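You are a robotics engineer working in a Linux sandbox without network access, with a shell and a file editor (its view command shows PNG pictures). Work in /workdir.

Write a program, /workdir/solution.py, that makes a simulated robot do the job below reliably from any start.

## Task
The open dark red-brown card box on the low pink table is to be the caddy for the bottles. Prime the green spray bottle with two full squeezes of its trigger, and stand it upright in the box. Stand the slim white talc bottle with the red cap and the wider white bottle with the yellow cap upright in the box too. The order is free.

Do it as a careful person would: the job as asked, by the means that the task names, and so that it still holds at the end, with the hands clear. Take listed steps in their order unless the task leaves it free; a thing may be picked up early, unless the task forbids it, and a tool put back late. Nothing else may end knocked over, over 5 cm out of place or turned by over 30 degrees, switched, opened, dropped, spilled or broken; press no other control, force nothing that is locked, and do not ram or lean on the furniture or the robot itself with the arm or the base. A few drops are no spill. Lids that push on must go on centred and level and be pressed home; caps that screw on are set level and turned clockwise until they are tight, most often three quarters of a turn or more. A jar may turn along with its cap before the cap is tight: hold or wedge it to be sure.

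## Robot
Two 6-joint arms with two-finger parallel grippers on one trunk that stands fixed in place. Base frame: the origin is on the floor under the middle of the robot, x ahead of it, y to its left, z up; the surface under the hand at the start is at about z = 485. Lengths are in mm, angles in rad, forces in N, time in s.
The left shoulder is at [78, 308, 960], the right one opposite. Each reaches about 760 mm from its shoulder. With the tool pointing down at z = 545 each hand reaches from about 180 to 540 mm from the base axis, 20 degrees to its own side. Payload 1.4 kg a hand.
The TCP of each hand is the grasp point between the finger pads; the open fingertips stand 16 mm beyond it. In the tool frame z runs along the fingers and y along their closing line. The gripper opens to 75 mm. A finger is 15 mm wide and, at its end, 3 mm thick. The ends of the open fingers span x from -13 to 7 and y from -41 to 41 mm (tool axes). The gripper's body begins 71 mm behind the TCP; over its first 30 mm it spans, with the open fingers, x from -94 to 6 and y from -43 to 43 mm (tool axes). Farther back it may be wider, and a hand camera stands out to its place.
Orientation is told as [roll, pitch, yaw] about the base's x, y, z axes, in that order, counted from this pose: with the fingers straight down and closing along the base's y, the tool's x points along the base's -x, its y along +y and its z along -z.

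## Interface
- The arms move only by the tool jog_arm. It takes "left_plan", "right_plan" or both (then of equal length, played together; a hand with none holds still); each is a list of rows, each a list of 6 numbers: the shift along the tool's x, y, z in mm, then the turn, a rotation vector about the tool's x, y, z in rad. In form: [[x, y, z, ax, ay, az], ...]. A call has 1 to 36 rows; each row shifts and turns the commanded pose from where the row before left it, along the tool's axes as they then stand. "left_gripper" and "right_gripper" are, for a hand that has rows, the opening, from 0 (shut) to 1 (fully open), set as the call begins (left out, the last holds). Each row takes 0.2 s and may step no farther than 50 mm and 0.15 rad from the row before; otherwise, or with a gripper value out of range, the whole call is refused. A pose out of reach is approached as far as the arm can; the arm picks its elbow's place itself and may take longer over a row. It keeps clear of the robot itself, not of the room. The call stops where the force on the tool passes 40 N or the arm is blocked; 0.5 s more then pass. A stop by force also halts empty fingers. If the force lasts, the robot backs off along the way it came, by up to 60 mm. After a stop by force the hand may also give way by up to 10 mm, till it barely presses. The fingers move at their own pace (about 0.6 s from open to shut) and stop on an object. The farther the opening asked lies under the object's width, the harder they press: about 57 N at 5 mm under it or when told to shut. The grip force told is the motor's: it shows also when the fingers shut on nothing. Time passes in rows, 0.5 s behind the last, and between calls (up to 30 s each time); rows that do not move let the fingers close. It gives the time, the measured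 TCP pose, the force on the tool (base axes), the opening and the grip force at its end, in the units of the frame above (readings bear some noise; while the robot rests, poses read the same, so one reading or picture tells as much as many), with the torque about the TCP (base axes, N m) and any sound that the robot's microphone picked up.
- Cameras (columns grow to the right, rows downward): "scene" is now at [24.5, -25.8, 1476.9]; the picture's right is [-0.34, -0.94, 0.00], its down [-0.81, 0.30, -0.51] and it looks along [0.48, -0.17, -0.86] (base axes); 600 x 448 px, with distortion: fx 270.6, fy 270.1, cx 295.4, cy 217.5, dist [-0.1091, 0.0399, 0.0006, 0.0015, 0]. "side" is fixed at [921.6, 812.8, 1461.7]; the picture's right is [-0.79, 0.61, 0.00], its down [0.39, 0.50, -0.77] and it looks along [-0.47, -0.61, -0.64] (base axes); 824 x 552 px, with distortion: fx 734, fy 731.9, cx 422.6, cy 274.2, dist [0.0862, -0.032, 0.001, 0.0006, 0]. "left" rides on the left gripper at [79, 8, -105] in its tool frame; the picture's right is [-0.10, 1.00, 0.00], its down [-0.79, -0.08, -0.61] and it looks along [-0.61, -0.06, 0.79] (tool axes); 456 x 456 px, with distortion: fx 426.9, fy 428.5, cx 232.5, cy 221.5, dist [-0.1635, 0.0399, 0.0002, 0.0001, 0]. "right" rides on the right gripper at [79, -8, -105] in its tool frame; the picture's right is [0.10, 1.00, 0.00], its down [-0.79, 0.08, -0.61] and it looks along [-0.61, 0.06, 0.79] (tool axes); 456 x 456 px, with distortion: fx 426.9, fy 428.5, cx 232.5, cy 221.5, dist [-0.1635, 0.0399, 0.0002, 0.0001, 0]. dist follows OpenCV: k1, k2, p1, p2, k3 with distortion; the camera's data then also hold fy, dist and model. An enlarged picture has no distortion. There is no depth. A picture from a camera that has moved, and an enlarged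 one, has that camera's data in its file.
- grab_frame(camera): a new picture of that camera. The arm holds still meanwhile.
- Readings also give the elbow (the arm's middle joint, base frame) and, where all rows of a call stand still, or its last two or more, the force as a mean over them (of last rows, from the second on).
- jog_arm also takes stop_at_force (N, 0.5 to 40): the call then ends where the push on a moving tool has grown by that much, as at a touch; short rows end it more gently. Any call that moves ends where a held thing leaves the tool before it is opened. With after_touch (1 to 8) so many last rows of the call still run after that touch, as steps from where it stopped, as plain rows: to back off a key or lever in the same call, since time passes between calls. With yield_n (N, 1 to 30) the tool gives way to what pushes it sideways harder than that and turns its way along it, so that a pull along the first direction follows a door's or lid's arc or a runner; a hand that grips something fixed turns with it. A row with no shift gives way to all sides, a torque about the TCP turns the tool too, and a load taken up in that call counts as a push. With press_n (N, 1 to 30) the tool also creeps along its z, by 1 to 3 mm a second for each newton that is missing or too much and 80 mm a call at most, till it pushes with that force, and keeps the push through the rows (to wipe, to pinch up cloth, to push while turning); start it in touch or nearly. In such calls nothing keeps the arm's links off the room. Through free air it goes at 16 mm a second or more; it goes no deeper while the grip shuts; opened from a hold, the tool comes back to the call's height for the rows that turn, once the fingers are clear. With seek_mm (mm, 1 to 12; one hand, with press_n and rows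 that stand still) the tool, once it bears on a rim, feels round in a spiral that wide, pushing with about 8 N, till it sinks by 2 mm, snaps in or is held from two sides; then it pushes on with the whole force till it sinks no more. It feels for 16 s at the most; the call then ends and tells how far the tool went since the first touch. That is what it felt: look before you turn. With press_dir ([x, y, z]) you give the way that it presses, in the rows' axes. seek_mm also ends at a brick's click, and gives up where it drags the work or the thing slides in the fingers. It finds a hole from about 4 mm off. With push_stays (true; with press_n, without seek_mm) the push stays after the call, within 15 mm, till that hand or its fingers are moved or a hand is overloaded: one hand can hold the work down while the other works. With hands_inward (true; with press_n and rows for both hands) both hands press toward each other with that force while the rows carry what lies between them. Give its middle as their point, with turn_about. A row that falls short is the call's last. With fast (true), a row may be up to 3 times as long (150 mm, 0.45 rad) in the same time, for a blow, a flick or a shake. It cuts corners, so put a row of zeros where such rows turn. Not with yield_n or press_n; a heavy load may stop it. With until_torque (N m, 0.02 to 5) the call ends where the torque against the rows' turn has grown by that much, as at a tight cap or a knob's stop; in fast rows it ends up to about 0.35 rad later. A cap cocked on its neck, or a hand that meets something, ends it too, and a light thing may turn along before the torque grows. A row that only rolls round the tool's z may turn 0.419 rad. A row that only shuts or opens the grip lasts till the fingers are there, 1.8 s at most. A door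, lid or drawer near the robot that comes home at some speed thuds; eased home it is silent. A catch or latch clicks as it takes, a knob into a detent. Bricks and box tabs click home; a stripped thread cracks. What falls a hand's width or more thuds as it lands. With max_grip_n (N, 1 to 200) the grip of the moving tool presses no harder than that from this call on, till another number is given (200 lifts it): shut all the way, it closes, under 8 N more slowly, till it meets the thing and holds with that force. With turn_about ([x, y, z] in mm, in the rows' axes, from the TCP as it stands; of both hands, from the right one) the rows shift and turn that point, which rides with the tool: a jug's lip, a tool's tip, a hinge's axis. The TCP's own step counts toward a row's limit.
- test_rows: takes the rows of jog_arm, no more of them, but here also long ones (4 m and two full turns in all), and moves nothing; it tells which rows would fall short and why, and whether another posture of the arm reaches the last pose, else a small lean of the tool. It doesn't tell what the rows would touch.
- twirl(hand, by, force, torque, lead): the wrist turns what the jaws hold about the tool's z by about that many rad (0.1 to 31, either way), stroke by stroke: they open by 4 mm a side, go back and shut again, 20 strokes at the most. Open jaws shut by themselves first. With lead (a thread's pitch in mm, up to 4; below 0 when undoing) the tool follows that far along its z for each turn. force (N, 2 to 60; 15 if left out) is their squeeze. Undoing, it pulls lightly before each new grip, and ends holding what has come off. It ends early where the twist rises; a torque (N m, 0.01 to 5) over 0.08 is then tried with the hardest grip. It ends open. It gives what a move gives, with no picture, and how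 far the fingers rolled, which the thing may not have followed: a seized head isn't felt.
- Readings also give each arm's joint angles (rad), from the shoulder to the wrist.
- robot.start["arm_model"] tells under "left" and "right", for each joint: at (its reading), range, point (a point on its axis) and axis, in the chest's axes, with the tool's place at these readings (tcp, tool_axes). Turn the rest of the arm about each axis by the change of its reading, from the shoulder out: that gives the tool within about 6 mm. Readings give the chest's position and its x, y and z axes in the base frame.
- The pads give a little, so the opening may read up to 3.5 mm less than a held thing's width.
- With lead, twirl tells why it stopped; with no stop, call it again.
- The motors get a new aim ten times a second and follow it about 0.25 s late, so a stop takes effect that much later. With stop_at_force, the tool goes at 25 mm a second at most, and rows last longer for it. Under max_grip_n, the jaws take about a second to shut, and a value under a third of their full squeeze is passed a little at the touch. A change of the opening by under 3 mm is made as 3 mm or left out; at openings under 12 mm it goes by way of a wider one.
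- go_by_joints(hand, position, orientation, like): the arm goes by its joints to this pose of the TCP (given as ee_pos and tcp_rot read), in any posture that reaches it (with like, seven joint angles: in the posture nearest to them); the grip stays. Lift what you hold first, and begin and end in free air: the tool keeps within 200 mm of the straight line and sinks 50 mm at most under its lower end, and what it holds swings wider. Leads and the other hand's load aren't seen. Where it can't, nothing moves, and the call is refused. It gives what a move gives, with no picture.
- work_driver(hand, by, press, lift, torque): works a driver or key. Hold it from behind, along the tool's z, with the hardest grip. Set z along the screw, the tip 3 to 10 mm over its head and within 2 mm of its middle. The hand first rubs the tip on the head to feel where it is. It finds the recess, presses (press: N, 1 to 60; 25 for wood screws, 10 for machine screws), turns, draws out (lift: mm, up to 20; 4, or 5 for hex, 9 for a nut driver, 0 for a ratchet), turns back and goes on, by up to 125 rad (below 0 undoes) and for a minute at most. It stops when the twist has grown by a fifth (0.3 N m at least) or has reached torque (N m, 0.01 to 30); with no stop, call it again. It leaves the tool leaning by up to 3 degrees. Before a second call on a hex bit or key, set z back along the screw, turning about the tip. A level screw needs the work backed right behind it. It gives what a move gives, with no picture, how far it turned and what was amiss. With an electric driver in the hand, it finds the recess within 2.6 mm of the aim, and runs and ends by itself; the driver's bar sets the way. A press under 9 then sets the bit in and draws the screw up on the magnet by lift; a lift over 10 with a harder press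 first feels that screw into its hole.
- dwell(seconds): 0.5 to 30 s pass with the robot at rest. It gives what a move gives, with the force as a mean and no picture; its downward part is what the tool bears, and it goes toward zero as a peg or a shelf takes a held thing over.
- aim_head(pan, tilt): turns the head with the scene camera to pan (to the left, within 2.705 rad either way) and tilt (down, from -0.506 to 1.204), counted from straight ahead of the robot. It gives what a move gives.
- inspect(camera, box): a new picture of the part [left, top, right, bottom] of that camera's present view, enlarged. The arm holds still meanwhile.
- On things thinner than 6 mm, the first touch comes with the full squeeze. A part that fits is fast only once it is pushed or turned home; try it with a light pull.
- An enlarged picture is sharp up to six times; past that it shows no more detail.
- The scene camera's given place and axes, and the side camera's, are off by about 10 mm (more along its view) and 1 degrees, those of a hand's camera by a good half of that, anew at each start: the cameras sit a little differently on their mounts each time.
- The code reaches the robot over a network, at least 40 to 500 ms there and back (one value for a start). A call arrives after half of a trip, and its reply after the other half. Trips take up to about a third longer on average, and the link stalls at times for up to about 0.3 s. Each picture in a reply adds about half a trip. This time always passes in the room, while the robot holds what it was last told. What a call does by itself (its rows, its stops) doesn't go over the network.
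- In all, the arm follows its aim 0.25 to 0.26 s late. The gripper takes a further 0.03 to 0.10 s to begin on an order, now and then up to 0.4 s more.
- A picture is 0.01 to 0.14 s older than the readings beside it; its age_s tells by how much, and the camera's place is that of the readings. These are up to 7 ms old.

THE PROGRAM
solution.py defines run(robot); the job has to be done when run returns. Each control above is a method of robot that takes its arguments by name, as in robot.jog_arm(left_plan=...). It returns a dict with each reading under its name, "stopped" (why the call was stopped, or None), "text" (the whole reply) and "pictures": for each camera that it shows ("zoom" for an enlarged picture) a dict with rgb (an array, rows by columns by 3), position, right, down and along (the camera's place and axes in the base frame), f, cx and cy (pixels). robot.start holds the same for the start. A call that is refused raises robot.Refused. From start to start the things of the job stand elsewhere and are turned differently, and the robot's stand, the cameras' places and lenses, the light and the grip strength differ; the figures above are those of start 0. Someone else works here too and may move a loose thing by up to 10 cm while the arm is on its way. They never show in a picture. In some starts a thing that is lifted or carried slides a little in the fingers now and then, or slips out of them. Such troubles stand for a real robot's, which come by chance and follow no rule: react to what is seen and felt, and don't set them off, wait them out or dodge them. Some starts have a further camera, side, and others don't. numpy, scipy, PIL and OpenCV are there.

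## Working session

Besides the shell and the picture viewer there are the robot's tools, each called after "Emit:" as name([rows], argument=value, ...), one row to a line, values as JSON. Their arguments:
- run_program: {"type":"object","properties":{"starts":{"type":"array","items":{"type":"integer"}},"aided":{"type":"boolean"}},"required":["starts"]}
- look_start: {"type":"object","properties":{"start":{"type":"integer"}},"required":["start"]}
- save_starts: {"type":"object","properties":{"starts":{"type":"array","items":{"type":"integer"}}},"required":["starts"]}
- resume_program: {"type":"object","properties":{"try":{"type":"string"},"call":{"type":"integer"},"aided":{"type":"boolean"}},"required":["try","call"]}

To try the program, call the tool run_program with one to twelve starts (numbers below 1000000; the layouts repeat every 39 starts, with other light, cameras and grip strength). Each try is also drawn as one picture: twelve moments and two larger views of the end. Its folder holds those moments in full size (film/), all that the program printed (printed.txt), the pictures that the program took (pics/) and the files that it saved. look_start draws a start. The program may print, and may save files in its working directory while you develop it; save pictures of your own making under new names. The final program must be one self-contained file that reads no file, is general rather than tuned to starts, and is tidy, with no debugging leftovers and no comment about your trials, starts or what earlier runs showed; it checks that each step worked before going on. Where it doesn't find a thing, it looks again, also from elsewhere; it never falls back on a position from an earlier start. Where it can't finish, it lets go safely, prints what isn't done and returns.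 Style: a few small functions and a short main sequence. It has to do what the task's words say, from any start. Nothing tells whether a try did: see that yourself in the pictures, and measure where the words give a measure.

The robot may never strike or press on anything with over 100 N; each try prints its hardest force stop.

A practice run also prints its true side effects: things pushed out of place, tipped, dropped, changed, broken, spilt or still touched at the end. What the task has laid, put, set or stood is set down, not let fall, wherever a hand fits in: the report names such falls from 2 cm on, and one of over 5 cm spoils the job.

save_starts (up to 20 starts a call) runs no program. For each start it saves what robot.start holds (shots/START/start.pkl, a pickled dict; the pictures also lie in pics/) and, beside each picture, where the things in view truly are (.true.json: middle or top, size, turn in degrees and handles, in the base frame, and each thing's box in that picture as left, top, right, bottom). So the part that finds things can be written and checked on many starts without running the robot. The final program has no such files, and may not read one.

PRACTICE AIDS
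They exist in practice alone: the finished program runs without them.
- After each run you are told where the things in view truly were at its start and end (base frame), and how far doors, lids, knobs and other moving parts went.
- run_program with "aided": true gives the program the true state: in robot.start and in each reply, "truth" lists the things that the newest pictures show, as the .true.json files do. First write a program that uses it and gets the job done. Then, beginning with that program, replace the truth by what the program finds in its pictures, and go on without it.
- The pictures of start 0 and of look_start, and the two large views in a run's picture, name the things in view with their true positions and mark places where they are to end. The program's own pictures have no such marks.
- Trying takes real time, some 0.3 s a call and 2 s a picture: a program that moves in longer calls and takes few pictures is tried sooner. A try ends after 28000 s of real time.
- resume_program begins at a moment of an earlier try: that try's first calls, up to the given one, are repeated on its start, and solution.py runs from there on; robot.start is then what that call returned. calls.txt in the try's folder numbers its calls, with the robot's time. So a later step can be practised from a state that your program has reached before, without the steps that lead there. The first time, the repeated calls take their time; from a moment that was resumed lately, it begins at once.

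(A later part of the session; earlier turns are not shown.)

```bash
cd /workdir && wc -l solution.py && sed -n 1,420p solution.py
```

```text
1305 solution.py
"""Prime the spray bottle and stand it, the talc bottle and the wide bottle upright in the card box.

The head camera maps the table. Each hand's own camera then guides that hand and teaches it how far its readings
are off. Grasps, places and paths are chosen among many candidates by their room and the joints' range.
Lengths are in mm, angles in rad; poses are 4 x 4 matrices, a thing's with its origin in the middle of its foot.
"""
from collections import namedtuple
from functools import reduce
from itertools import product

import cv2
import numpy as np
from numpy.linalg import inv, norm
from scipy.optimize import least_squares
from scipy.spatial import ConvexHull
from scipy.spatial.transform import Rotation

TABLE = 485.0
UP = np.array([0.0, 0.0, 1.0])
TOOL_DOWN = np.diag([-1.0, 1.0, -1.0])


class Trouble(Exception):
    """A step didn't work out, and the table has to be looked at again."""


def require(condition, complaint):
    if not condition:
        raise Trouble(complaint)


# ---------------------------------------------------------------- poses and the arms' geometry

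BASE = {"left": np.array([60.0, 300.0, 960.0]), "right": np.array([60.0, -300.0, 960.0])}
SHOULDER, UPPER, FORE, CRANK, WRIST = 20.0, 264.0, 252.2, 0.2402, 74.0
WRIST_TO_TCP = np.array([44.5, 0.0, 166.0])
LOW = np.array([-2.5, -1.49, 0.5, -1.49, -1.49, -2.01])
HIGH = np.array([2.5, 2.01, 3.0, 1.49, 1.49, 2.01])
SPARE_RANGE = 0.03


def turn(vector):
    vector = np.asarray(vector, float)
    return Rotation.from_rotvec(vector.reshape(-1, 3)).as_matrix().reshape(vector.shape + (3,))


def about(axis, angle):
    return turn(np.multiply.outer(angle, np.eye(3)["xyz".index(axis)]))


def pose(position=(0, 0, 0), rotation=np.eye(3)):
    position, rotation = np.asarray(position, float), np.asarray(rotation, float)
    T = np.zeros(np.broadcast_shapes(position.shape[:-1], rotation.shape[:-2]) + (4, 4))
    T[..., :3, :3], T[..., :3, 3], T[..., 3, 3] = rotation, position, 1
    return T


def apply(T, points):
    return points @ np.swapaxes(T[..., :3, :3], -1, -2) + T[..., None, :3, 3]


def dot(a, b):
    return (a * b).sum(-1)


def grid(*axes):
    return [values.ravel() for values in np.meshgrid(*axes, indexing="ij")]


def step_between(A, B):
    D = inv(A) @ B
    return np.concatenate([D[..., :3, 3], Rotation.from_matrix(D[..., :3, :3]).as_rotvec()], -1)


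def stepped(A, step):
    return A @ pose(step[..., :3], turn(step[..., 3:]))


def apart(A, B):
    """How far two poses differ, a turn counting as what it does at a hand's length."""
    step = step_between(A, B)
    return max(norm(step[:3]), 100 * norm(step[3:]))


def tool_axes(heading, tilt):
    """Fingers closing level and leaning from straight down toward the heading."""
    return about("z", heading) @ about("y", -tilt) @ TOOL_DOWN


def arm_joints(side, q):
    """Where the elbow and the two wrist joints are."""
    point, points = BASE[side] + about("z", q[..., 0]) @ [SHOULDER, 0, 0], []
    for length, angle in ((UPPER, q[..., 1]), (FORE, q[..., 1:3].sum(-1) - CRANK), (WRIST, q[..., 1:4].sum(-1))):
        point = point + length * np.stack([np.sin(angle) * np.cos(q[..., 0]), np.sin(angle) * np.sin(q[..., 0]),
                                           np.cos(angle)], -1)
        points.append(point)
    return points


def forward(side, q):
    R = about("z", q[..., 0]) @ about("y", q[..., 1:4].sum(-1)) @ about("x", -q[..., 4]) @ about("z", q[..., 5])
    return pose(arm_joints(side, q)[-1] + R @ WRIST_TO_TCP, R)


def inverse(side, T):
    """The joint angles for tool poses; the elbow comes out straight where they are out of reach."""
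    x, z = T[..., :3, 0], T[..., :3, 2]
    w = T[..., :3, 3] - T[..., :3, :3] @ WRIST_TO_TCP - BASE[side]
    swing = np.arctan2(w[..., 1], w[..., 0])
    out = np.stack([np.cos(swing), np.sin(swing), 0 * swing], -1)
    pitch = np.arctan2(dot(z, out), z[..., 2]) % (2 * np.pi)
    r = dot(w, out) - SHOULDER - WRIST * np.sin(pitch)
    h = w[..., 2] - WRIST * np.cos(pitch)
    bend = np.arccos(np.clip((r * r + h * h - UPPER ** 2 - FORE ** 2) / (2 * UPPER * FORE), -1, 1))
    lift = np.arctan2(r, h) - np.arctan2(FORE * np.sin(bend), UPPER + FORE * np.cos(bend))
    unrolled = out * np.cos(pitch)[..., None] - UP * np.sin(pitch)[..., None]
    roll = np.arctan2(dot(x, np.cross(z, unrolled)), dot(x, unrolled))
    yaw = np.arcsin(np.clip(dot(z, np.cross(UP, out)), -1, 1))
    return np.stack([swing, lift, bend + CRANK, pitch - lift - bend - CRANK, yaw, roll], -1)


def read_pose(reply, side):
    return pose(reply[side + "_ee_pos"], Rotation.from_euler("xyz", reply[side + "_tcp_rot"]).as_matrix() @ TOOL_DOWN)


# ---------------------------------------------------------------- pictures

class View:
    """A picture without distortion, with its camera's pose and its colours measured against the table's."""

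    def __init__(self, picture):
        self.K = np.array([[picture["f"], 0, picture["cx"]], [0, picture.get("fy", picture["f"]), picture["cy"]], [0, 0, 1]])
        self.rgb = np.ascontiguousarray(picture["rgb"])
        if "dist" in picture:
            self.rgb = cv2.undistort(self.rgb, self.K, np.asarray(picture["dist"], float))
        axes = np.array([picture["right"], picture["down"], picture["along"]]).T
        self.pose = pose(picture["position"], Rotation.from_matrix(axes).as_matrix())
        image = cv2.GaussianBlur(self.rgb.astype(np.float32), (0, 0), 1.0) + 2
        r, g, b = np.moveaxis(image * 150 / table_colour(image), -1, 0)
        red, blue = np.log(r / g), np.log(b / g)
        tones = np.log(cv2.GaussianBlur(self.rgb.astype(np.float32), (0, 0), 0.8) + 15)
        self.grey, self.tones = g, tones @ np.float32([[0.3, 1.2, 0], [0.5, -1.2, -1], [0.2, 0, 1]])
        self.hidden = np.pad(np.zeros(np.array(g.shape) - 10, np.uint8), 5, constant_values=1)
        self.masks = {name: mask.astype(np.uint8) for name, mask in {
            "red": (red > 0.5) & (r - g > 48) & (blue > -0.25),
            "yellow": (red > -0.2) & (red < 0.26) & (blue < -0.55) & (g > 50),
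            "orange": (red > 0.24) & (red < 1.0) & (blue < -0.6) & (r > 85),
            "green": (red < -0.35) & (blue < -0.15) & (g > 15),
            "maroon": (red + blue > 0.17) & (blue > -0.1) & (r - g < 48) & (g < 100),
            "salmon": (red > 0.18) & (red < 0.6) & (blue < -0.06) & (blue > -0.45) & (r > 55),
            "leaf": (red + blue < -0.08) & (red > -0.45) & (red < 0.02) & (blue > -0.6),
            "white": (np.abs(red) < 0.2) & (np.abs(blue) < 0.25) & (g > 35),
            "pale": (np.abs(red) < 0.15) & (np.abs(blue) < 0.15) & (g > 65),
        }.items()}

    def project(self, points):
        local = (points - self.pose[:3, 3]) @ self.pose[:3, :3]
        return local[..., :2] / np.maximum(local[..., 2:], 15) * self.K.diagonal()[:2] + self.K[:2, 2]

    def ray(self, pixel):
        return self.pose[:3, :3] @ np.linalg.solve(self.K, [pixel[0], pixel[1], 1])

    def at_height(self, pixel, z):
        ray = self.ray(pixel)
        return self.pose[:3, 3] + ray * (z - self.pose[2, 3]) / min(ray[2], -1e-3)

    def depth(self, point):
        return dot(point - self.pose[:3, 3], self.pose[:3, 2])

    def hide(self, *parts):
        """Leave out of account what lies behind these convex parts."""
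        for corners in parts:
            self.hidden |= grow(fill(np.zeros_like(self.hidden), self, corners), 7)


def table_colour(image):
    """The pinkest of the picture's bright, nearly grey colours."""
    pixels = image[::4, ::4].reshape(-1, 3)
    red, blue = np.log(pixels[:, ::2] / pixels[:, 1:2]).T
    pale = (pixels[:, 1] > 0.6 * np.percentile(pixels[:, 1], 90)) & (np.abs(red) < 0.3) & (np.abs(blue) < 0.25)
    if pale.sum() < 100:
        return np.array([155.0, 143.0, 143.0])
    pink = (red + blue)[pale]
    return np.median(pixels[pale][pink >= np.percentile(pink, 65)], 0)


def grow(mask, radius):
    return cv2.dilate(mask, cv2.getStructuringElement(cv2.MORPH_ELLIPSE, (2 * int(radius) + 1,) * 2))


def rings(*levels):
    """Corner points of a round convex part, from (height, radius) or (height, half length, half width)."""
    a = np.linspace(0, 2 * np.pi, 24, endpoint=False)
    return np.vstack([np.c_[r[0] * np.cos(a), r[-1] * np.sin(a), z + 0 * a] for z, *r in levels])


def slab(half_width, *outline):
    return np.array([[x, y, z] for x, z in outline for y in (-half_width, half_width)], float)


# Each thing as convex parts with their colours; the first part is the one by which it is spotted.
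SHAPES = {
    "talc": [("red", rings((90, 15), (108.5, 15), (110, 13.5))), ("white", rings((0, 14), (2, 15), (90, 15)))],
    "wide": [("yellow", rings((118, 14), (134, 14), (136, 12))), ("white", rings((110, 11), (118, 11))),
             ("white", rings((0, 22), (3, 24), (84, 24), (94, 21), (110, 11)))],
    "box": [("maroon", slab(82.5, (-75, 0), (75, 0), (75, 50), (-75, 50)))],
    "flask": [("salmon", rings((0, 31), (185, 32))), ("white", rings((185, 32), (202, 30), (230, 30), (234, 27)))],
    "spray": [("green", rings((0, 37, 23), (4, 40.5, 26), (78, 40.5, 26), (95, 36, 24), (138, 13.3, 13.3))),
              ("green", rings((138, 13.3), (161, 13.3))),
              ("orange", rings((161, 16.3), (180, 16.3))), ("orange", rings((180, 10.5), (192, 10.5))),
              ("orange", slab(6, (-41, 201), (-32, 199), (-38.5, 175), (-46, 176))),
              ("orange", slab(6, (-46, 176), (-38.5, 175), (-38, 155), (-43.5, 155))),
              ("orange", slab(7, (-57.5, 206), (-43.5, 206), (-43.5, 220), (-57.5, 220))),
              ("white", slab(11, (-43.5, 202), (-17, 197), (-17, 225), (-43.5, 225))),
              ("white", slab(11, (-17, 197), (15, 189), (15, 225), (-17, 225))),
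              ("white", slab(11, (15, 189), (35, 181), (40.5, 186), (36, 212), (22, 225), (15, 225)))],
}
TITLES = {"talc": "talc bottle", "wide": "wide bottle", "spray": "spray bottle", "box": "box"}
LYING_HEIGHT = {"talc": 15, "wide": 24, "spray": 26}
BOTTLES, ROUND = ("wide", "talc", "spray"), ("talc", "wide", "flask")
LEAST_MATCH, CLEAR_MATCH, PLUMB = 0.3, 0.44, 0.98
FINGER = np.array([[-26, 37.5, -10], [-15.5, 37.5, 3], [-4.3, 37.5, 14], [5.5, 37.5, 14.5], [5.5, 39, 15],
                   [5.5, 40.4, 15], [5.5, 42.8, 1], [5.5, 45.2, -11], [5.5, 49, -20]])
JAW = np.vstack([FINGER, [[-80, 37.5, -71], [5.5, 37.5, -71], [5.5, 62, -71]]])
PALM, PLATE = slab(60, (-94, -71), (6, -71), (-94, -90), (6, -90)), slab(410, (-100, 893), (150, 893))

Fit = namedtuple("Fit", "pose move spread match")


def centre_of(T, name):
    return apply(T, np.vstack([part for _, part in SHAPES[name]])).mean(0)


def upright(T):
    return T[2, 2] > PLUMB


def outline(view, corners):
    """Those corners of a convex part that lie on its outline, in their order."""
    return corners[cv2.convexHull(view.project(corners).astype(np.float32), returnPoints=False)[:, 0]]


def fill(image, view, corners, value=1):
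    return cv2.fillConvexPoly(image, view.project(outline(view, corners)).round().astype(np.int32), int(value))


def paint(view, name, T):
    """For each pixel, the number of the thing's colour that should show there."""
    labels = np.zeros_like(view.hidden)
    for colour, part in sorted(SHAPES[name], key=lambda entry: -norm(apply(T, entry[1]).mean(0) - view.pose[:3, 3])):
        fill(labels, view, apply(T, part), 1 + list(view.masks).index(colour))
    return labels


def sample(image, pixels):
    pixels = pixels.astype(np.float32)
    return cv2.remap(image, pixels[..., 0], pixels[..., 1], cv2.INTER_LINEAR, borderMode=cv2.BORDER_REPLICATE)


def rim(view, name, T):
    """Points on the visible outlines of the thing's colours, with their normals in the picture and their colours."""
    points, normals, colours = [], [], []
    for colour, part in SHAPES[name]:
        corners = outline(view, apply(T, part))
        sides = np.roll(view.project(corners), -1, 0) - view.project(corners)
        ends = np.r_[0, norm(sides, axis=1).cumsum()]
        side, share = np.divmod(np.interp(np.arange(0, ends[-1], 3), ends, np.arange(len(ends))), 1)
        side = side.astype(int) % len(sides)
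        points.append(corners[side] + share[:, None] * (np.roll(corners, -1, 0) - corners)[side])
        normals.append(sides[side, ::-1] * [1, -1] / (norm(sides[side], axis=1, keepdims=True) + 1e-9))
        colours += [list(view.masks).index(colour)] * len(side)
    points, normals, colours = np.vstack(points), np.vstack(normals), np.array(colours)
    pixels, labels = view.project(points), paint(view, name, T)
    last = np.array(labels.shape[::-1]) - 1
    inner, outer = (tuple((pixels + way * normals).round().astype(int).clip(0, last).T[::-1]) for way in (-2, 2))
    shown = (labels[inner] == colours + 1) & (labels[outer] != colours + 1) & (view.hidden[outer] == 0)
    return points[shown], normals[shown], colours[shown]


def edges(view, pixels, normals, colours, steps):
    """For each rim point and each step along its normal, how much it looks like the edge of that colour."""
    def across(image, way, aside=0):
        beside = pixels + aside * normals[:, ::-1] * [1, -1]
        return sample(image, beside[:, None] + (steps + way)[:, None] * normals[:, None])

    change = norm(sum(across(view.tones, 1.2, aside) - across(view.tones, -1.2, aside) for aside in (-2, 0, 2)), axis=2) / 3
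    peak = change >= np.maximum(np.roll(change, 1, 1), np.roll(change, -1, 1))
    inside, outside = np.zeros((2,) + change.shape)
    for index, (colour, mask) in enumerate(view.masks.items()):
        if (own := colours == index).any():
            inside[own] = np.maximum(across(mask, -2), across(mask, -3.5))[own]
            outside[own] = across(mask, 3)[own] * (colour != "white")
    return peak * change ** 2 / (change ** 2 + 0.06 ** 2) * (0.15 + 0.85 * inside) * (1 - 0.6 * outside)


def align(view, name, T, reach):
    """The shift across the view, by reach at most, at which the thing's colours match best."""
    depth = max(view.depth(centre_of(T, name)), 50)
    pad = int(np.clip(reach * view.K[0, 0] / depth / 2, 1, 110))
    score, labels = np.zeros((2 * pad + 1,) * 2, np.float32), paint(view, name, T)[::2, ::2]
    for index, (colour, mask) in enumerate(view.masks.items()):
        inside = (labels == index + 1).astype(np.uint8)
        if colour != "white" and inside.any():
            x, y, width, height = cv2.boundingRect(grow(inside, 3))
            template = (2.0 * inside - grow(inside, 3))[y:y + height, x:x + width] / np.sqrt(inside.sum() + 10)
            window = np.pad(mask[::2, ::2], pad)[y:y + height + 2 * pad, x:x + width + 2 * pad]
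            score += cv2.matchTemplate(window.astype(np.float32), template.astype(np.float32), cv2.TM_CCORR)
    away = np.linspace(-1, 1, 2 * pad + 1) ** 2
    where = cv2.minMaxLoc((score + 0.01) * (1 - 0.15 * (away + away[:, None])))[3]
    return view.pose[:3, :2] @ (2.0 * (np.array(where) - pad)) * depth / view.K[0, 0]


def fit(view, name, T, spread, shift, rounds=((5, 4, 3), (3, 2, 1.5), (1.5, 1.2, 1.2))):
    """Move the thing until its outline lies on edges of the picture; spread is the covariance of that move.

    Gives the pose, the move (shift and turn about the thing's centre), its covariance and how well it all matches.
    """
    centre, move = centre_of(T, name), np.r_[shift, 0, 0, 0]
    grain = max(1, 0.6 * view.K[0, 0] / max(view.depth(centre), 50))

    def moved():
        return pose(centre + move[:3], turn(move[3:])) @ pose(-centre) @ T

    for tolerances in grain * np.array(rounds):
        points, normals, colours = rim(view, name, moved())
        if len(points) < 12:
            return Fit(T, move, spread, 0.0)
        pixels, steps, first = view.project(points), np.arange(-4, 4, 0.2) * tolerances[0], move
        evidence = edges(view, pixels, normals, colours, steps)
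        white = colours == list(view.masks).index("white")
        share = np.where(white, 1 / (white.sum() + 20), 1 / ((~white).sum() + 20))
        share /= share.sum()
        nudges = [axis for axis in np.eye(3)] + [np.cross(axis, points - centre - move[:3]) for axis in np.eye(3)]
        J = np.stack([dot(view.project(points + 1e-3 * nudge) - pixels, normals) / 1e-3 for nudge in nudges], 1)
        for tolerance in np.repeat(tolerances, 2):
            offsets = steps - (J @ (move - first))[:, None]
            votes = evidence * np.exp(-0.5 * (offsets / tolerance) ** 2)
            weights = min(len(points) / 3, 30) * share / (votes.sum(1) + 0.2) / grain ** 2
            information = J.T @ (J * (weights * votes.sum(1))[:, None]) + inv(spread)
            move = move + np.linalg.solve(information, J.T @ (weights * dot(votes, offsets)) - np.linalg.solve(spread, move))
    return Fit(moved(), move, inv(information), share @ votes.max(1))


def looseness(name, T, astray):
    """The covariance of the pose of a thing that may be this far astray on the table."""
    lean = 0.003 if name == "box" else 0.02 if upright(T) else 0.1
    return np.diag([astray, astray, 1.5 if upright(T) else 4, lean, lean, min(astray / 100, 0.2)]) ** 2


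def merit(found, spread):
    return found.match - found.move @ inv(spread) @ found.move / 200


def track(view, name, T, spread):
    """The fit of a thing that is expected at T, begun there and where its colours are, whichever is better."""
    shifts = np.zeros(3), align(view, name, T, 4 * np.sqrt(spread[:3, :3].diagonal().max()))
    return max((fit(view, name, T, spread, shift) for shift in shifts), key=lambda found: merit(found, spread))


def likelihood(views, name, T):
    """How well these views bear a pose out; one in which it is hidden says nothing either way."""
    spread = looseness(name, T, 8)
    fits = [track(view, name, T, spread) for view in views]
    return 0.2 * upright(T) + sum(merit(found, spread) - 0.4 for found in fits if found.match)


def leaning(view, name, T):
    """For a bottle that seems to stand at T, a leaning pose that matches the view clearly better, or None."""
    top, standing = apply(T, SHAPES[name][0][1]).mean(0), track(view, name, T, looseness(name, T, 10))
    tipped = pose(top, turn(rings((0, 0.3))[::3])) @ pose(-top) @ standing.pose
    fits = [fit(view, name, seed, looseness(name, seed, 5), np.zeros(3)) for seed in tipped]
    best = max(fits, key=lambda found: found.match)
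    return best.pose if not upright(best.pose) and best.match > standing.match + 0.12 else None


def in_work_area(point):
    return 40 < point[0] < 800 and abs(point[1]) < 540


def stances(name):
    """The ways in which the thing can stand, then those of lying and of leaning, with its foot over the origin."""
    yaws = np.radians(np.arange(0, 360, 15))
    yield pose(TABLE * UP, about("z", yaws[:1 if name in ROUND else 12 if name == "box" else None]))
    for leans in ([90], [70, 45]) if name in BOTTLES else ():
        yaw, lean = grid(yaws, np.radians(leans if name in ROUND else np.r_[leans, np.negative(leans)]))
        yield pose(np.outer(TABLE + LYING_HEIGHT[name] * abs(np.sin(lean)), UP), about("z", yaw) @ about("x", lean))


def detect(view, name, choice):
    """The best fit of the thing in one of these stances anywhere in the view, as far off as its size says, or None."""
    colour, part = SHAPES[name][0]
    count, labels = cv2.connectedComponents(grow(view.masks[colour], 3))
    seeds = []
    for pixels in (np.argwhere((labels == label) & (view.masks[colour] > 0))[:, ::-1] for label in range(1, count)):
        for stance in choice if len(pixels) > 20 else ():
            middle = apply(stance, part).mean(0)
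            T = pose(view.at_height(pixels.mean(0), middle[2]) - middle) @ stance
            area = cv2.contourArea(view.project(outline(view, apply(T, part))).astype(np.float32))
            if in_work_area(T[:3, 3]) and 0.12 * area < len(pixels) < 2 * area:
                ray, spread = (T[:3, 3] - view.pose[:3, 3]) * 0.02, looseness(name, T, 30)
                spread[:3, :3] += np.outer(ray, ray)
                shift = align(view, name, T, 30)
                seeds.append((fit(view, name, T, spread, shift, [(3,)]).match, T, spread, shift))
    fits = [fit(view, name, *seed[1:]) for seed in sorted(seeds, key=lambda seed: -seed[0])[:6]]
    return max((found for found in fits if found.match > CLEAR_MATCH and stands_out(view, name, found.pose)),
               key=lambda found: found.match, default=None)


def stands_out(view, name, T):
    """Whether enough of the thing is in view, with the table or the box round it rather than more of its colour."""
    inside = (paint(view, name, T) > 0).astype(np.uint8)
    border = (grow(inside, 10) > grow(inside, 3)) & (view.hidden == 0)
    hull = view.project(outline(view, apply(T, np.vstack([part for _, part in SHAPES[name]]))))
    return ((inside > view.hidden).sum() > 0.4 * cv2.contourArea(hull.astype(np.float32)) and border.any()
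            and (view.masks["pale"] | view.masks["maroon"])[border].mean() > 0.3
            and view.masks[SHAPES[name][0][0]][border].mean() < 0.15)


def spot(view, name):
    """Poses on the table that the thing may have by this view: standing, lying and leaning."""
```

```bash
cd /workdir && sed -n 420,860p solution.py
```

```text
    """Poses on the table that the thing may have by this view: standing, lying and leaning."""
    for choice in stances(name):
        if found := detect(view, name, choice):
            centre = centre_of(found.pose, name)
            level = view.at_height(view.project(centre), centre[2] - lowest(found.pose, name) + TABLE)
            yield resting(pose(level - centre) @ found.pose, name, TABLE)


def lowest(T, name):
    return min(apply(T, part)[:, 2].min() for _, part in SHAPES[name])


def resting(T, name, floor):
    """The pose set on a floor, and plumb if it nearly is, about the thing's middle."""
    centre = centre_of(T, name)
    if upright(T):
        T = pose(centre, turn(np.cross(T[:3, 2], UP))) @ pose(-centre) @ T
    return pose((floor - lowest(T, name)) * UP) @ T


def detect_posy(view):
    """The pose of the densest patch of grey-green petals on the table, or None."""
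    light = np.log(view.grey)
    busy = np.abs(light - cv2.GaussianBlur(light, (0, 0), 3)).clip(0, 0.25) * view.masks["leaf"]
    scale = view.K[0, 0] / (view.pose[2, 3] - TABLE - 165)
    density = cv2.GaussianBlur(busy, (0, 0), 35 * scale)
    for index in np.argsort(-density[::2, ::2], axis=None)[:3000]:
        row, column = 2 * np.array(np.unravel_index(index, density[::2, ::2].shape))
        if density[row, column] > 0.03 and in_work_area(view.at_height((column, row), TABLE + 165)):
            patch = np.argwhere(cv2.GaussianBlur(busy, (0, 0), 7 * scale) > 0.45 * density[row, column])
            row, column = patch[norm(patch - [row, column], axis=1) < 105 * scale].mean(0)
            return pose(view.at_height((column, row), TABLE + 165) - 165 * UP)
    return None


def edge_directions(image):
    """For each pixel, twice the angle of the edge there as a vector, which is no longer than 1 for a clear edge."""
    across, down = (np.atleast_3d(cv2.Sobel(image, -1, *order)) for order in ((1, 0), (0, 1)))
    doubled = np.dstack([(across ** 2 - down ** 2).sum(2), (2 * across * down).sum(2)])
    return doubled / (norm(doubled, axis=2, keepdims=True) + 0.25 ** 2)


def finger_edges(view):
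    """For each open finger, how well its outline shows at each shift from where the view expects it."""
    maps, seen = [], edge_directions(view.tones)
    for mirror in ([1, -1, 1], [1, 1, 1]):
        drawn = np.zeros(np.array(view.grey.shape) * 4, np.uint8)
        cv2.fillPoly(drawn, [(view.project(FINGER * mirror) * 4 + 1.5).round().astype(np.int32)], 255)
        drawn = cv2.resize(drawn, None, fx=0.25, fy=0.25, interpolation=cv2.INTER_AREA).astype(np.float32) / 1000
        u, v = view.project(FINGER[4] * mirror).round().astype(int)
        template = edge_directions(cv2.GaussianBlur(drawn, (0, 0), 1))[v - 8:v + 55, u - 45:u + 45]
        maps.append(cv2.matchTemplate(seen[v - 58:v + 105, u - 95:u + 95], template, cv2.TM_CCORR))
    return np.array(maps)


def finger_shifts(maps):
    """The two fingers' shifts, which differ little, that the maps bear out best."""
    maps, best = maps / np.abs(maps).max(), []
    for wider, askew in zip(*grid(np.arange(-32, 33, 2), np.arange(-14, 15, 2))):
        _, score, _, (u, v) = cv2.minMaxLoc(maps[0] + np.roll(maps[1], (-askew, -wider), (0, 1)))
        best.append((score - 0.03 * ((wider / 12) ** 2 + (askew / 5) ** 2), [(u, v), (u + wider, v + askew)]))
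    places = np.indices(maps.shape[1:])[::-1]
    near = np.abs(places - np.reshape(max(best)[1], (2, 2, 1, 1))).max(1) <= 4
    weights = near * np.exp(25 * maps.astype(float)) + 1e-12
    return np.einsum("fvu,avu->fa", weights, places) / weights.sum((1, 2))[:, None] - 50


def mount_correction(view, maps):
    """The move of the hand camera, in the tool's frame, that puts both fingertips where the maps show them."""
    tips = FINGER[4] * np.array([[1, -1, 1], [1, 1, 1]])
    seen, origin = view.project(tips) + finger_shifts(maps), view.pose[:3, 3]

    def moved(x):
        return pose(origin + x[:3], turn(x[3:])) @ pose(-origin)

    def errors(x):
        return np.r_[(view.project(apply(inv(moved(x)), tips)) - seen).ravel(), x[:3] / 5, x[3:] / 0.008]

    return moved(least_squares(errors, np.zeros(6)).x)


# ---------------------------------------------------------------- one hand

ERROR_SPREAD = np.diag([0.015, 0.015, 0.02, 0.045, 0.045, 0.045, 15, 15, 5]) ** 2
ERROR_DRIFT = np.diag([0.002, 0.002, 0.002, 0.005, 0.005, 0.005, 2, 2, 1.2]) ** 2
FRICTION = np.array([0.003, 0.01, 0.004, 0.004, 0.005, 0.004])
GIVE_UNDER_SPRAY = np.array([0, 0.07, 0.1, 0.53, 0.55, 0.4]) / 1000  # rad for each mm of lever
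NUDGES = 1e-4 * np.eye(6)
BRISK, SLOW = 40, 14


class Hand:
    """One arm with its gripper and camera. Its error is six joint offsets and a shift, learnt from the pictures."""

    def __init__(self, robot, side):
        self.robot, self.side = robot, side
        self.reading, self.gap = read_pose(robot.start, side), robot.start[side + "_finger_gap"]
        self.aim, self.drag = self.reading, np.zeros(6)
        self.error, self.doubt, self.learnt_at = np.zeros(9), ERROR_SPREAD, self.q
        self.low, self.high = LOW, HIGH
        view = View(robot.start["pictures"][side])
        self.camera = view.pose = inv(self.reading) @ view.pose
        self.finger_maps, self.mount = finger_edges(view), np.eye(4)
        self.load = self.hold = self.way_out = None
        self.mishaps = []
        self.rest = pose([330, 1.4 * BASE[side][1], 920], TOOL_DOWN)

    def joints(self, T):
        return inverse(self.side, pose(-self.error[6:]) @ T) - self.error[:6]

    def tool(self, q, change=0):
        error = self.error + change
        return pose(error[6:]) @ forward(self.side, q + error[:6])

    @property
    def q(self):
        return inverse(self.side, self.reading)

    @property
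    def pose(self):
        return self.tool(self.q)

    def margins(self, q):
        return np.minimum(q - self.low, self.high - q)

    def note_ends(self, text):
        """A joint whose reading is off meets its end early; from then on it is kept short of that."""
        q, ended = self.q, np.array([f"joint {number} at its end" in text for number in range(1, 7)])
        self.low = np.where(ended & (q < LOW + 0.25), q + SPARE_RANGE, self.low)
        self.high = np.where(ended & (q > HIGH - 0.25), q - SPARE_RANGE, self.high)

    def reach(self, poses):
        """Joint angles for poses; where a joint is at its end, the position is kept rather than the turn."""
        wanted, weights = self.joints(poses), np.array([1, 1, 1, 40, 40, 40])
        q = wanted.clip(self.low, self.high)
        for _ in range(4 if (q != wanted).any() else 0):
            tool = self.tool(q)
            slopes = np.stack([step_between(tool, self.tool(q + nudge)) * weights / 1e-4 for nudge in NUDGES], -1)
            slopes *= ((q > self.low) & (q < self.high))[..., None, :]
            change = np.linalg.pinv(slopes) @ (step_between(tool, poses) * weights)[..., None]
            q = (q + change[..., 0].clip(-0.2, 0.2)).clip(self.low, self.high)
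        return q

    def levers(self, q, point=(0, 0, 0, 1)):
        """By how many mm each joint lifts a point of the hand for a rad."""
        return np.stack([(self.tool(q + nudge) - self.tool(q))[..., 2, :] @ point / 1e-4 for nudge in NUDGES], -1)

    def give(self, q):
        """How far the joints give under the load; only the spray bottle is heavy enough to count."""
        return GIVE_UNDER_SPRAY * self.levers(q, self.hold @ [0, 0, 70, 1]) if self.load == "spray" else 0 * q

    def borne(self):
        """The joint angles that the arm has to be told to stay where it is with its load."""
        return self.q + self.drag + self.give(self.q)

    def jog(self, rows, **options):
        """Play rows, and keep account of the pose that the arm has been told."""
        for part in np.split(np.array(rows, float), range(36, len(rows), 36)):
            reply = self.robot.jog_arm(**{self.side + "_plan": part.tolist()}, **options)
            cut_short = reply["stopped"] or "out of reach" in reply["text"]
            at_rest = self.robot.dwell(seconds=1.5) if cut_short else reply
            self.reading, self.gap = read_pose(at_rest, self.side), at_rest[self.side + "_finger_gap"]
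            self.aim = forward(self.side, self.borne()) if cut_short or not self.load else reduce(stepped, part, self.aim)
            require(not reply["stopped"], f"the {self.side} arm was stopped: {reply['stopped']}")
            if cut_short:
                self.note_ends(reply["text"])
                break

    def grip(self, gap, force=200, aside=0):
        """Set the fingers' gap, while the hand moves aside along their closing line."""
        rows = [[0, aside / 2, 0, 0, 0, 0]] * 2 + [[0] * 6] * (5 if gap == 0 else 2)
        self.jog(rows, max_grip_n=force, **{self.side + "_gripper": gap / 75})

    def line(self, A, B):
        """Joint angles along the straight way between two poses, as far as the joints go."""
        return self.reach(stepped(A, np.linspace(0, 1, 20)[:, None] * step_between(A, B)))

    def sweeps(self, first, last):
        """Joint angles on an easy arc between two postures and, if there is one, on an arc that steadies the load."""
        path = np.linspace(first, last, 50)
        yield path
        if self.load:
            poses = self.tool(path)
            axis = (poses @ self.hold)[:, :3, 2]
            wanted = np.linspace(axis[0], axis[-1], len(path))
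            poses[:, :3, :3] = turn(np.cross(axis, wanted / norm(wanted, axis=1, keepdims=True))) @ poses[:, :3, :3]
            path = self.joints(poses)
            if self.margins(path).min() > -SPARE_RANGE and np.abs(np.diff(path, axis=0)).max() < 0.2:
                yield path

    def unease(self, poses):
        """The cost of a held bottle leaning and being high over the table at these poses of the hand."""
        if not self.load:
            return 0
        _, _, plumb, z = (poses @ self.hold)[:, 2].T
        return 12 * (1 - plumb) + ((z - TABLE) / 100) ** 2

    def carried(self):
        """The balls that cover the held bottle, in the tool's frame."""
        return np.c_[apply(self.hold, BALLS[self.load][:, :3]), BALLS[self.load][:, 3]] if self.load else ()

    def follow(self, path, pace):
        """Run along a path of joint angles, the command leading by what the load and the joints' friction take up."""
        leads, commands = inverse(self.side, self.aim) - self.borne() + self.give(path), []
        for q, lead, change in zip(path, leads, np.diff(path, axis=0, prepend=[self.q])):
            self.drag = (self.drag + 1.5 * change).clip(-FRICTION, FRICTION)
            commands.append(q + lead + self.drag)
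        if apart(self.tool(commands[-1]), self.tool(path[-1])) > 62:
            # An arm that ends far behind its command counts as blocked, so friction is left to hold it up.
            self.drag, pace = -FRICTION * np.tanh(leads[-1] / 0.02), pace / 2
            commands.append(path[-1] + leads[-1] + self.drag)
        self.command(commands, pace)

    def take_up(self, name, hold):
        """Begin to bear a bottle that the fingers have shut on."""
        self.load, self.hold, self.way_out = name, hold, None
        self.command([self.q + 0.8 * (self.borne() - self.q)], SLOW)

    def relax(self):
        """Take the command back to where the arm is, so that it bears no load and won't spring up without one."""
        self.drag = np.zeros(6)
        self.command([self.q], SLOW / 2)

    def command(self, path, pace):
        """Tell the arm a path of joint angles, easing in and out, at up to pace mm a row."""
        path = np.vstack([inverse(self.side, self.aim), np.clip(path, self.low - SPARE_RANGE, self.high + SPARE_RANGE)])
        steps = step_between(forward(self.side, path[:-1]), forward(self.side, path[1:]))
        effort = np.r_[0, np.maximum(norm(steps[:, :3], axis=1), 330 * norm(steps[:, 3:], axis=1)).cumsum()] / pace
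        eased = effort[-1] * (1 - np.cos(np.linspace(0, np.pi, int(1.6 * effort[-1]) + 2))) / 2
        poses = forward(self.side, np.stack([np.interp(eased, effort, q) for q in path.T], 1))
        self.jog(step_between(poses[:-1], poses[1:]))

    def slide(self, goal, within=2.0):
        """Go straight to the goal, then make up for what the soft joints fall short of it."""
        goal = self.tool(self.reach(goal))
        for count in range(6):
            if apart(self.pose, goal) < within + 0.6 * count:
                break
            self.follow(self.line(self.pose, goal), SLOW)

    def back_out(self):
        """Draw the fingers away from a bottle that they are round, and open them fully."""
        goal, self.way_out = self.way_out, None
        if goal is not None:
            self.slide(goal, within=8)
        if self.gap < 73:
            self.grip(75)

    def lower(self, goal):
        """Sink in steps toward the goal until the hand follows no more, and give how far above the goal that was."""
        short = 0.0
        for count in range(40):
            height = self.pose[2, 3] - goal[2, 3]
            step = 10 if height > 22 else 4
            self.follow(self.line(self.pose, pose(UP * (height - step)) @ goal), SLOW)
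            sunk = height - (self.pose[2, 3] - goal[2, 3])
            short = short + step - sunk if count and sunk < 0.6 * step else 0
            if short > 1.3 * step or height - sunk < -25:
                break
        return self.pose[2, 3] - goal[2, 3]

    def view(self):
        """A picture from the hand's camera, whose seat is checked against the open fingertips in it."""
        view = View(self.robot.grab_frame(camera=self.side)["pictures"][self.side])
        self.reading, view.pose = view.pose @ inv(self.camera), self.camera
        if self.gap > 73:
            self.finger_maps = self.finger_maps + finger_edges(view)
            self.mount = mount_correction(view, self.finger_maps)
        view.pose = self.mount @ self.camera
        jaw = JAW - [0, (75 - self.gap) / 2, 0]
        view.hide(jaw, jaw * [1, -1, 1], PALM)
        view.pose = self.pose @ view.pose
        return view

    def check_hold(self, view):
        """See whether the held bottle has slid down or clearly swung between the pads, and blank it out of the view."""
        T, hinge, pads = self.pose @ self.hold, self.pose[:3, 1], self.pose[:3, 3]
        slide, swing = np.r_[12 * T[:3, 2], 0, 0, 0], 0.2 * np.r_[np.cross(hinge, centre_of(T, self.load) - pads), hinge]
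        spread = np.diag([1.5, 1.5, 1.5, 0.01, 0.01, 0.01]) ** 2 + np.outer(slide, slide)
        slid, swung = track(view, self.load, T, spread), track(view, self.load, T, spread + np.outer(swing, swing))
        found = swung if swung.match > slid.match + 0.2 and norm(swung.move[3:]) > 0.1 else slid
        if found.match > CLEAR_MATCH:
            self.hold = inv(self.pose) @ found.pose
        view.hide(*(apply(self.pose @ self.hold, part) for _, part in SHAPES[self.load]))

    def sight(self, name, T, astray):
        """Look for a thing that should be near T. Learn the arm's error from it and give its pose, or None."""
        view, centre, before = self.view(), centre_of(T, name), self.pose
        if self.load:
            self.check_hold(view)
        carried = inv(before) @ pose(centre)
        effect = np.stack([step_between(self.tool(self.q, change) @ carried, pose(centre)) / 1e-4
                           for change in 1e-4 * np.eye(9)], 1)
        doubt = self.doubt + ERROR_DRIFT * (1 + 5 * min(norm(self.q - self.learnt_at), 1.5))
        spread = effect @ doubt @ effect.T + looseness(name, T, astray)
        found = track(view, name, T, spread)
        if found.match < LEAST_MATCH or found.move @ inv(spread) @ found.move > 30:
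            return None
        gain = doubt @ effect.T @ inv(spread)
        self.error, self.doubt = self.error + gain @ found.move, doubt - gain @ (spread - found.spread) @ gain.T
        self.learnt_at = self.q
        return resting(self.pose @ inv(before) @ found.pose, name, lowest(T, name))


# ---------------------------------------------------------------- choosing grasps, places and paths

# Upright prisms with rounded corners: middle x and z, half sizes, corner radius.
BULK = {
    "talc": [(0, 55, 0, 0, 55, 15)],
    "wide": [(0, 52, 0, 0, 52, 24), (0, 120, 0, 0, 16, 14)],
    "spray": [(0, 60, 14.5, 0, 60, 26), (-8, 170, 36, 0, 55, 14)],
    "box": [(0, 25, 73.5, 81, 25, 1.5)],
    "flask": [(0, 117, 0, 0, 117, 36)],
    "posy": [(0, 162, 0, 0, 46, 92), (0, 113, 0, 0, 113, 64)],
    "trunk": [(0, 860, 140, 410, 53, 30), (0, 420, 110, 380, 420, 10)],
    "shoulder": [(0, 130, 0, 0, 200, 75)],
    "other arm": [(-100, 200, 120, 0, 220, 110)],
}
# Balls (x, y, z, radius) that cover a shut finger, the rest of the hand, and each bottle below the fingers.
FINGER_BALLS = np.array([(0, 1.5, 10, 6), (-4, 1.5, -4, 8), (-2, 4, -24, 8), (-26, 3, -22, 8), (-4, 11, -48, 11),
                         (-30, 10, -46, 12), (-58, 5, -48, 11), (-45, 8, -72, 16), (-10, 8, -72, 15)])
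BODY_BALLS = np.array([(x, y, -86, 17) for x in (-79, -9) for y in (-28, 0, 28)] + [
    (-44, 0, -112, 40), (-44, 0, -166, 44), (15, 0, -128, 22), (52, 0, -125, 22), (88, 0, -116, 28)], float)
BALLS = {"talc": np.array([(0, 0, z, 15) for z in (12, 40, 66, 96)], float),
         "wide": np.array([(0, 0, z, 24) for z in (20, 50, 80)], float),
         "spray": np.array([(x, 0, z, 26) for z in (22, 66) for x in (-15, 15)]
                           + [(0, 0, 125, 22), (-40, 0, 185, 20)], float)}
BOX_INSIDE, BOX_FLOOR, WALL_GAP = np.array([72.0, 79.5]), 4.0, 14.0
AMPLE, WRIST_JOINTS = np.array([0.1, 0.1, 0.3, 0.08, 0.1, 0.1]), np.array([0, 0, 0, 1, 1, 1])
CAMERA = np.array([79.0, 0.0, -105.0])
STAND_OFF, HOVER, SLID = 100, pose(75 * UP), pose(-30 * UP)
RELAY, TOO_DEAR = 10, 60

Grasp = namedtuple("Grasp", "pose away width opening cost overhang")
Step = namedtuple("Step", "action name hand grasp spin place")


def distance_to(name, T, points):
    x, y, z = np.tensordot(T[:3, :3].T, points - T[:3, 3], (1, -1))
    distances = []
    for mid_x, mid_z, half_x, half_y, half_z, radius in BULK[name]:
        ahead, aside = abs(x - mid_x) - half_x, abs(y) - half_y
        across = np.hypot(ahead.clip(0), aside.clip(0)) + np.maximum(ahead, aside).clip(None, 0)
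        distances.append(np.maximum((abs(across) if name == "box" else across) - radius, abs(z - mid_z) - half_z))
    return np.min(distances, 0)


def penalty(margin, ample):
    """1 for an ample margin, growing steeply as it shrinks."""
    return (ample / np.maximum(margin, ample / 100)) ** 2


def grasps(height, width, opening, tilts, headings=(0,), x=0, short=0, slant=0, cost=0, overhang=0):
    """Ways to put the pads on a point of a thing, with the tool's pose told in the thing's frame."""
    return [Grasp(pose([x, 0, height], tool_axes(*np.radians([heading, tilt]))) @ pose([5, 0, -short]),
                  np.array([slant, 0, -1]), width, opening, cost + (abs(tilt - 18) / 60) ** 2, overhang)
            for heading in headings for tilt in tilts]


TILTS, LOW_TILTS = (-60, -45, -30, -15, 0, 15, 30, 40, 50, 60, 70), (30, 40, 50, 60, 70, 80)
GRASPS = {
    "talc": grasps(86, 30, 58, TILTS) + grasps(99, 30, 58, LOW_TILTS, short=3, cost=2)
    + grasps(80, 30, 50, (-65, 55, 65, 75), short=7, cost=2),
    "wide": grasps(79, 45, 75, TILTS) + grasps(122, 28, 58, LOW_TILTS, short=3, cost=2),
    "spray": grasps(206, 22, 75, TILTS, (0, 180), slant=0.6, overhang=40)
    + grasps(148, 28, 48, (-85, -72, -55), (-90, -60, -30, 0, 30, 60, 90), short=3, cost=22, overhang=400)
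    + grasps(150, 28, 48, (67, 78, 90), (90, 108, 180, 252, 270), short=3, cost=22, overhang=400),
}
PINCHES = [grasp for height, tilt, cost in ((159, -85, 0), (159, -75, 0), (155, -63, 8), (155, 78, 1), (159, 90, 0))
           for grasp in grasps(height, 62, 75, [tilt], (90, -90), x=-14.5, short=7, cost=cost)]
# Turns about its axis by which a bottle may be put or taken; shutting on the spray's flat head turns it into line.
SPINS = {name: np.radians(np.arange(0, 360, 10 if name in ROUND else 360)) for name in BOTTLES}
TAKING_SPINS = SPINS | {"spray": np.radians([0, -15, 15, -28, 28, -37, 37, -44, 44])}


def askew_cost(grasp, spins):
    """The spray's head leaves the fingers the less room the more askew they come, above all from its nozzle's side."""
    overhang = grasp.overhang * (1 + 0.35 * grasp.pose[0, 2].clip(-0.5, 0.5))
    return penalty(26.5 - overhang * np.abs(np.sin(spins)), 16)


def repeats(poses, earlier):
    """For each pose, how many of the earlier ones were much the same."""
    return sum(norm((poses - T) * [100, 100, 100, 1], axis=(-2, -1)) < 70 for T in earlier)


def spun(places, spins):
    return places[..., None, :, :] @ pose(rotation=about("z", spins))


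class Layout:
    """The things on the table. It puts a cost on poses of the hands among them: the less room, the dearer."""

    def __init__(self, hands, things, spots, verge, relays):
        self.hands, self.things, self.spots, self.verge, self.relays = hands, things, np.array(spots), verge, relays
        self.fence = ConvexHull([(0, 0), (100, 150), (100, -300), *spots]).equations

    def clearance(self, hand, q, opening, ignore=None, carried=()):
        """The least gap between the arm and the things, the robot itself or the unknown room round the table."""
        finger = FINGER_BALLS + [0, opening / 2, 0, 0]
        balls = np.array([*finger, *finger * [1, -1, 1, 1], *BODY_BALLS, *carried])
        elbow, wrist, _ = arm_joints(hand.side, q)
        forearm = wrist[:, None] + np.array([[0], [0.25], [0.5]]) * (elbow - wrist)[:, None]
        points, as_read = (np.concatenate([apply(T, balls[:, :3]), forearm], 1)
                           for T in (hand.tool(q), forward(hand.side, q)))
        other = next(other for other in self.hands if other is not hand)
        body = {"trunk": np.eye(4), "shoulder": pose(BASE[hand.side]), "other arm": pose(other.rest[:3, 3])}
        inside = self.verge - (points[..., :2] @ self.fence[:, :2].T + self.fence[:, 2]).max(-1)
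        gaps = [points[..., 2] - TABLE, np.maximum(inside, points[..., 2] - TABLE - 320)]
        gaps += [distance_to(name, T, points) for name, T in self.things.items() if name != ignore]
        gaps += [distance_to(name, T, as_read) for name, T in body.items()]
        return (np.min(gaps, 0) - np.r_[balls[:, 3], 42, 38, 38]).min(-1)

    def cost(self, hand, stages, ignore=None, carried=(), ample=18):
        """The cost of the worst of some stages: poses, the fingers' opening and how far the wrist may fall short."""
        joints = [hand.joints(poses) for poses, _, _ in stages]
        strain = np.max([penalty(hand.margins(q) + slack * WRIST_JOINTS, AMPLE).max(-1)
                         for q, (_, _, slack) in zip(joints, stages)], 0)
        crowding = np.zeros_like(strain)
        for q, (_, opening, _) in zip(joints, stages):
            able = strain + crowding < 2 * TOO_DEAR
            room = self.clearance(hand, q[able], opening, ignore, carried)
            crowding[able] = np.maximum(crowding[able], penalty(room, ample))
        return strain + crowding + 0.15 * (joints[0][..., 4:] ** 2).sum(-1)

    def grasp_cost(self, hand, name, grasp, poses):
        """The cost of coming to these poses along the fingers, and of rising from them with the bottle."""
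        stages = [(poses @ pose(grasp.away * STAND_OFF * share), grasp.opening, 0.1 * share) for share in (0, 0.5, 1)]
        cost = self.cost(hand, stages + [(poses, grasp.width, 0), (HOVER @ poses, grasp.width, 0.03)], name)
        if name == "spray" and grasp.width < 40 and (able := cost < 2 * TOO_DEAR).any():
            cost[able] += (hand.levers(hand.joints(poses[able])) ** 2 @ GIVE_UNDER_SPRAY / 58) ** 8
        return cost + 6 * repeats(poses, hand.mishaps) ** 2

    def grasp_costs(self, name, places, choice, spins):
        """By place, hand, grasp and spin."""
        places = spun(places, spins)
        return np.array([[self.grasp_cost(hand, name, grasp, places @ grasp.pose) + grasp.cost + askew_cost(grasp, spins)
                          for grasp in choice] for hand in self.hands]).transpose(2, 0, 1, 3)

    def viewpoint(self, hand, point, lowest, nearest):
        """A pose from which the hand's camera sees the point well, past the fingers and what they hold."""
```

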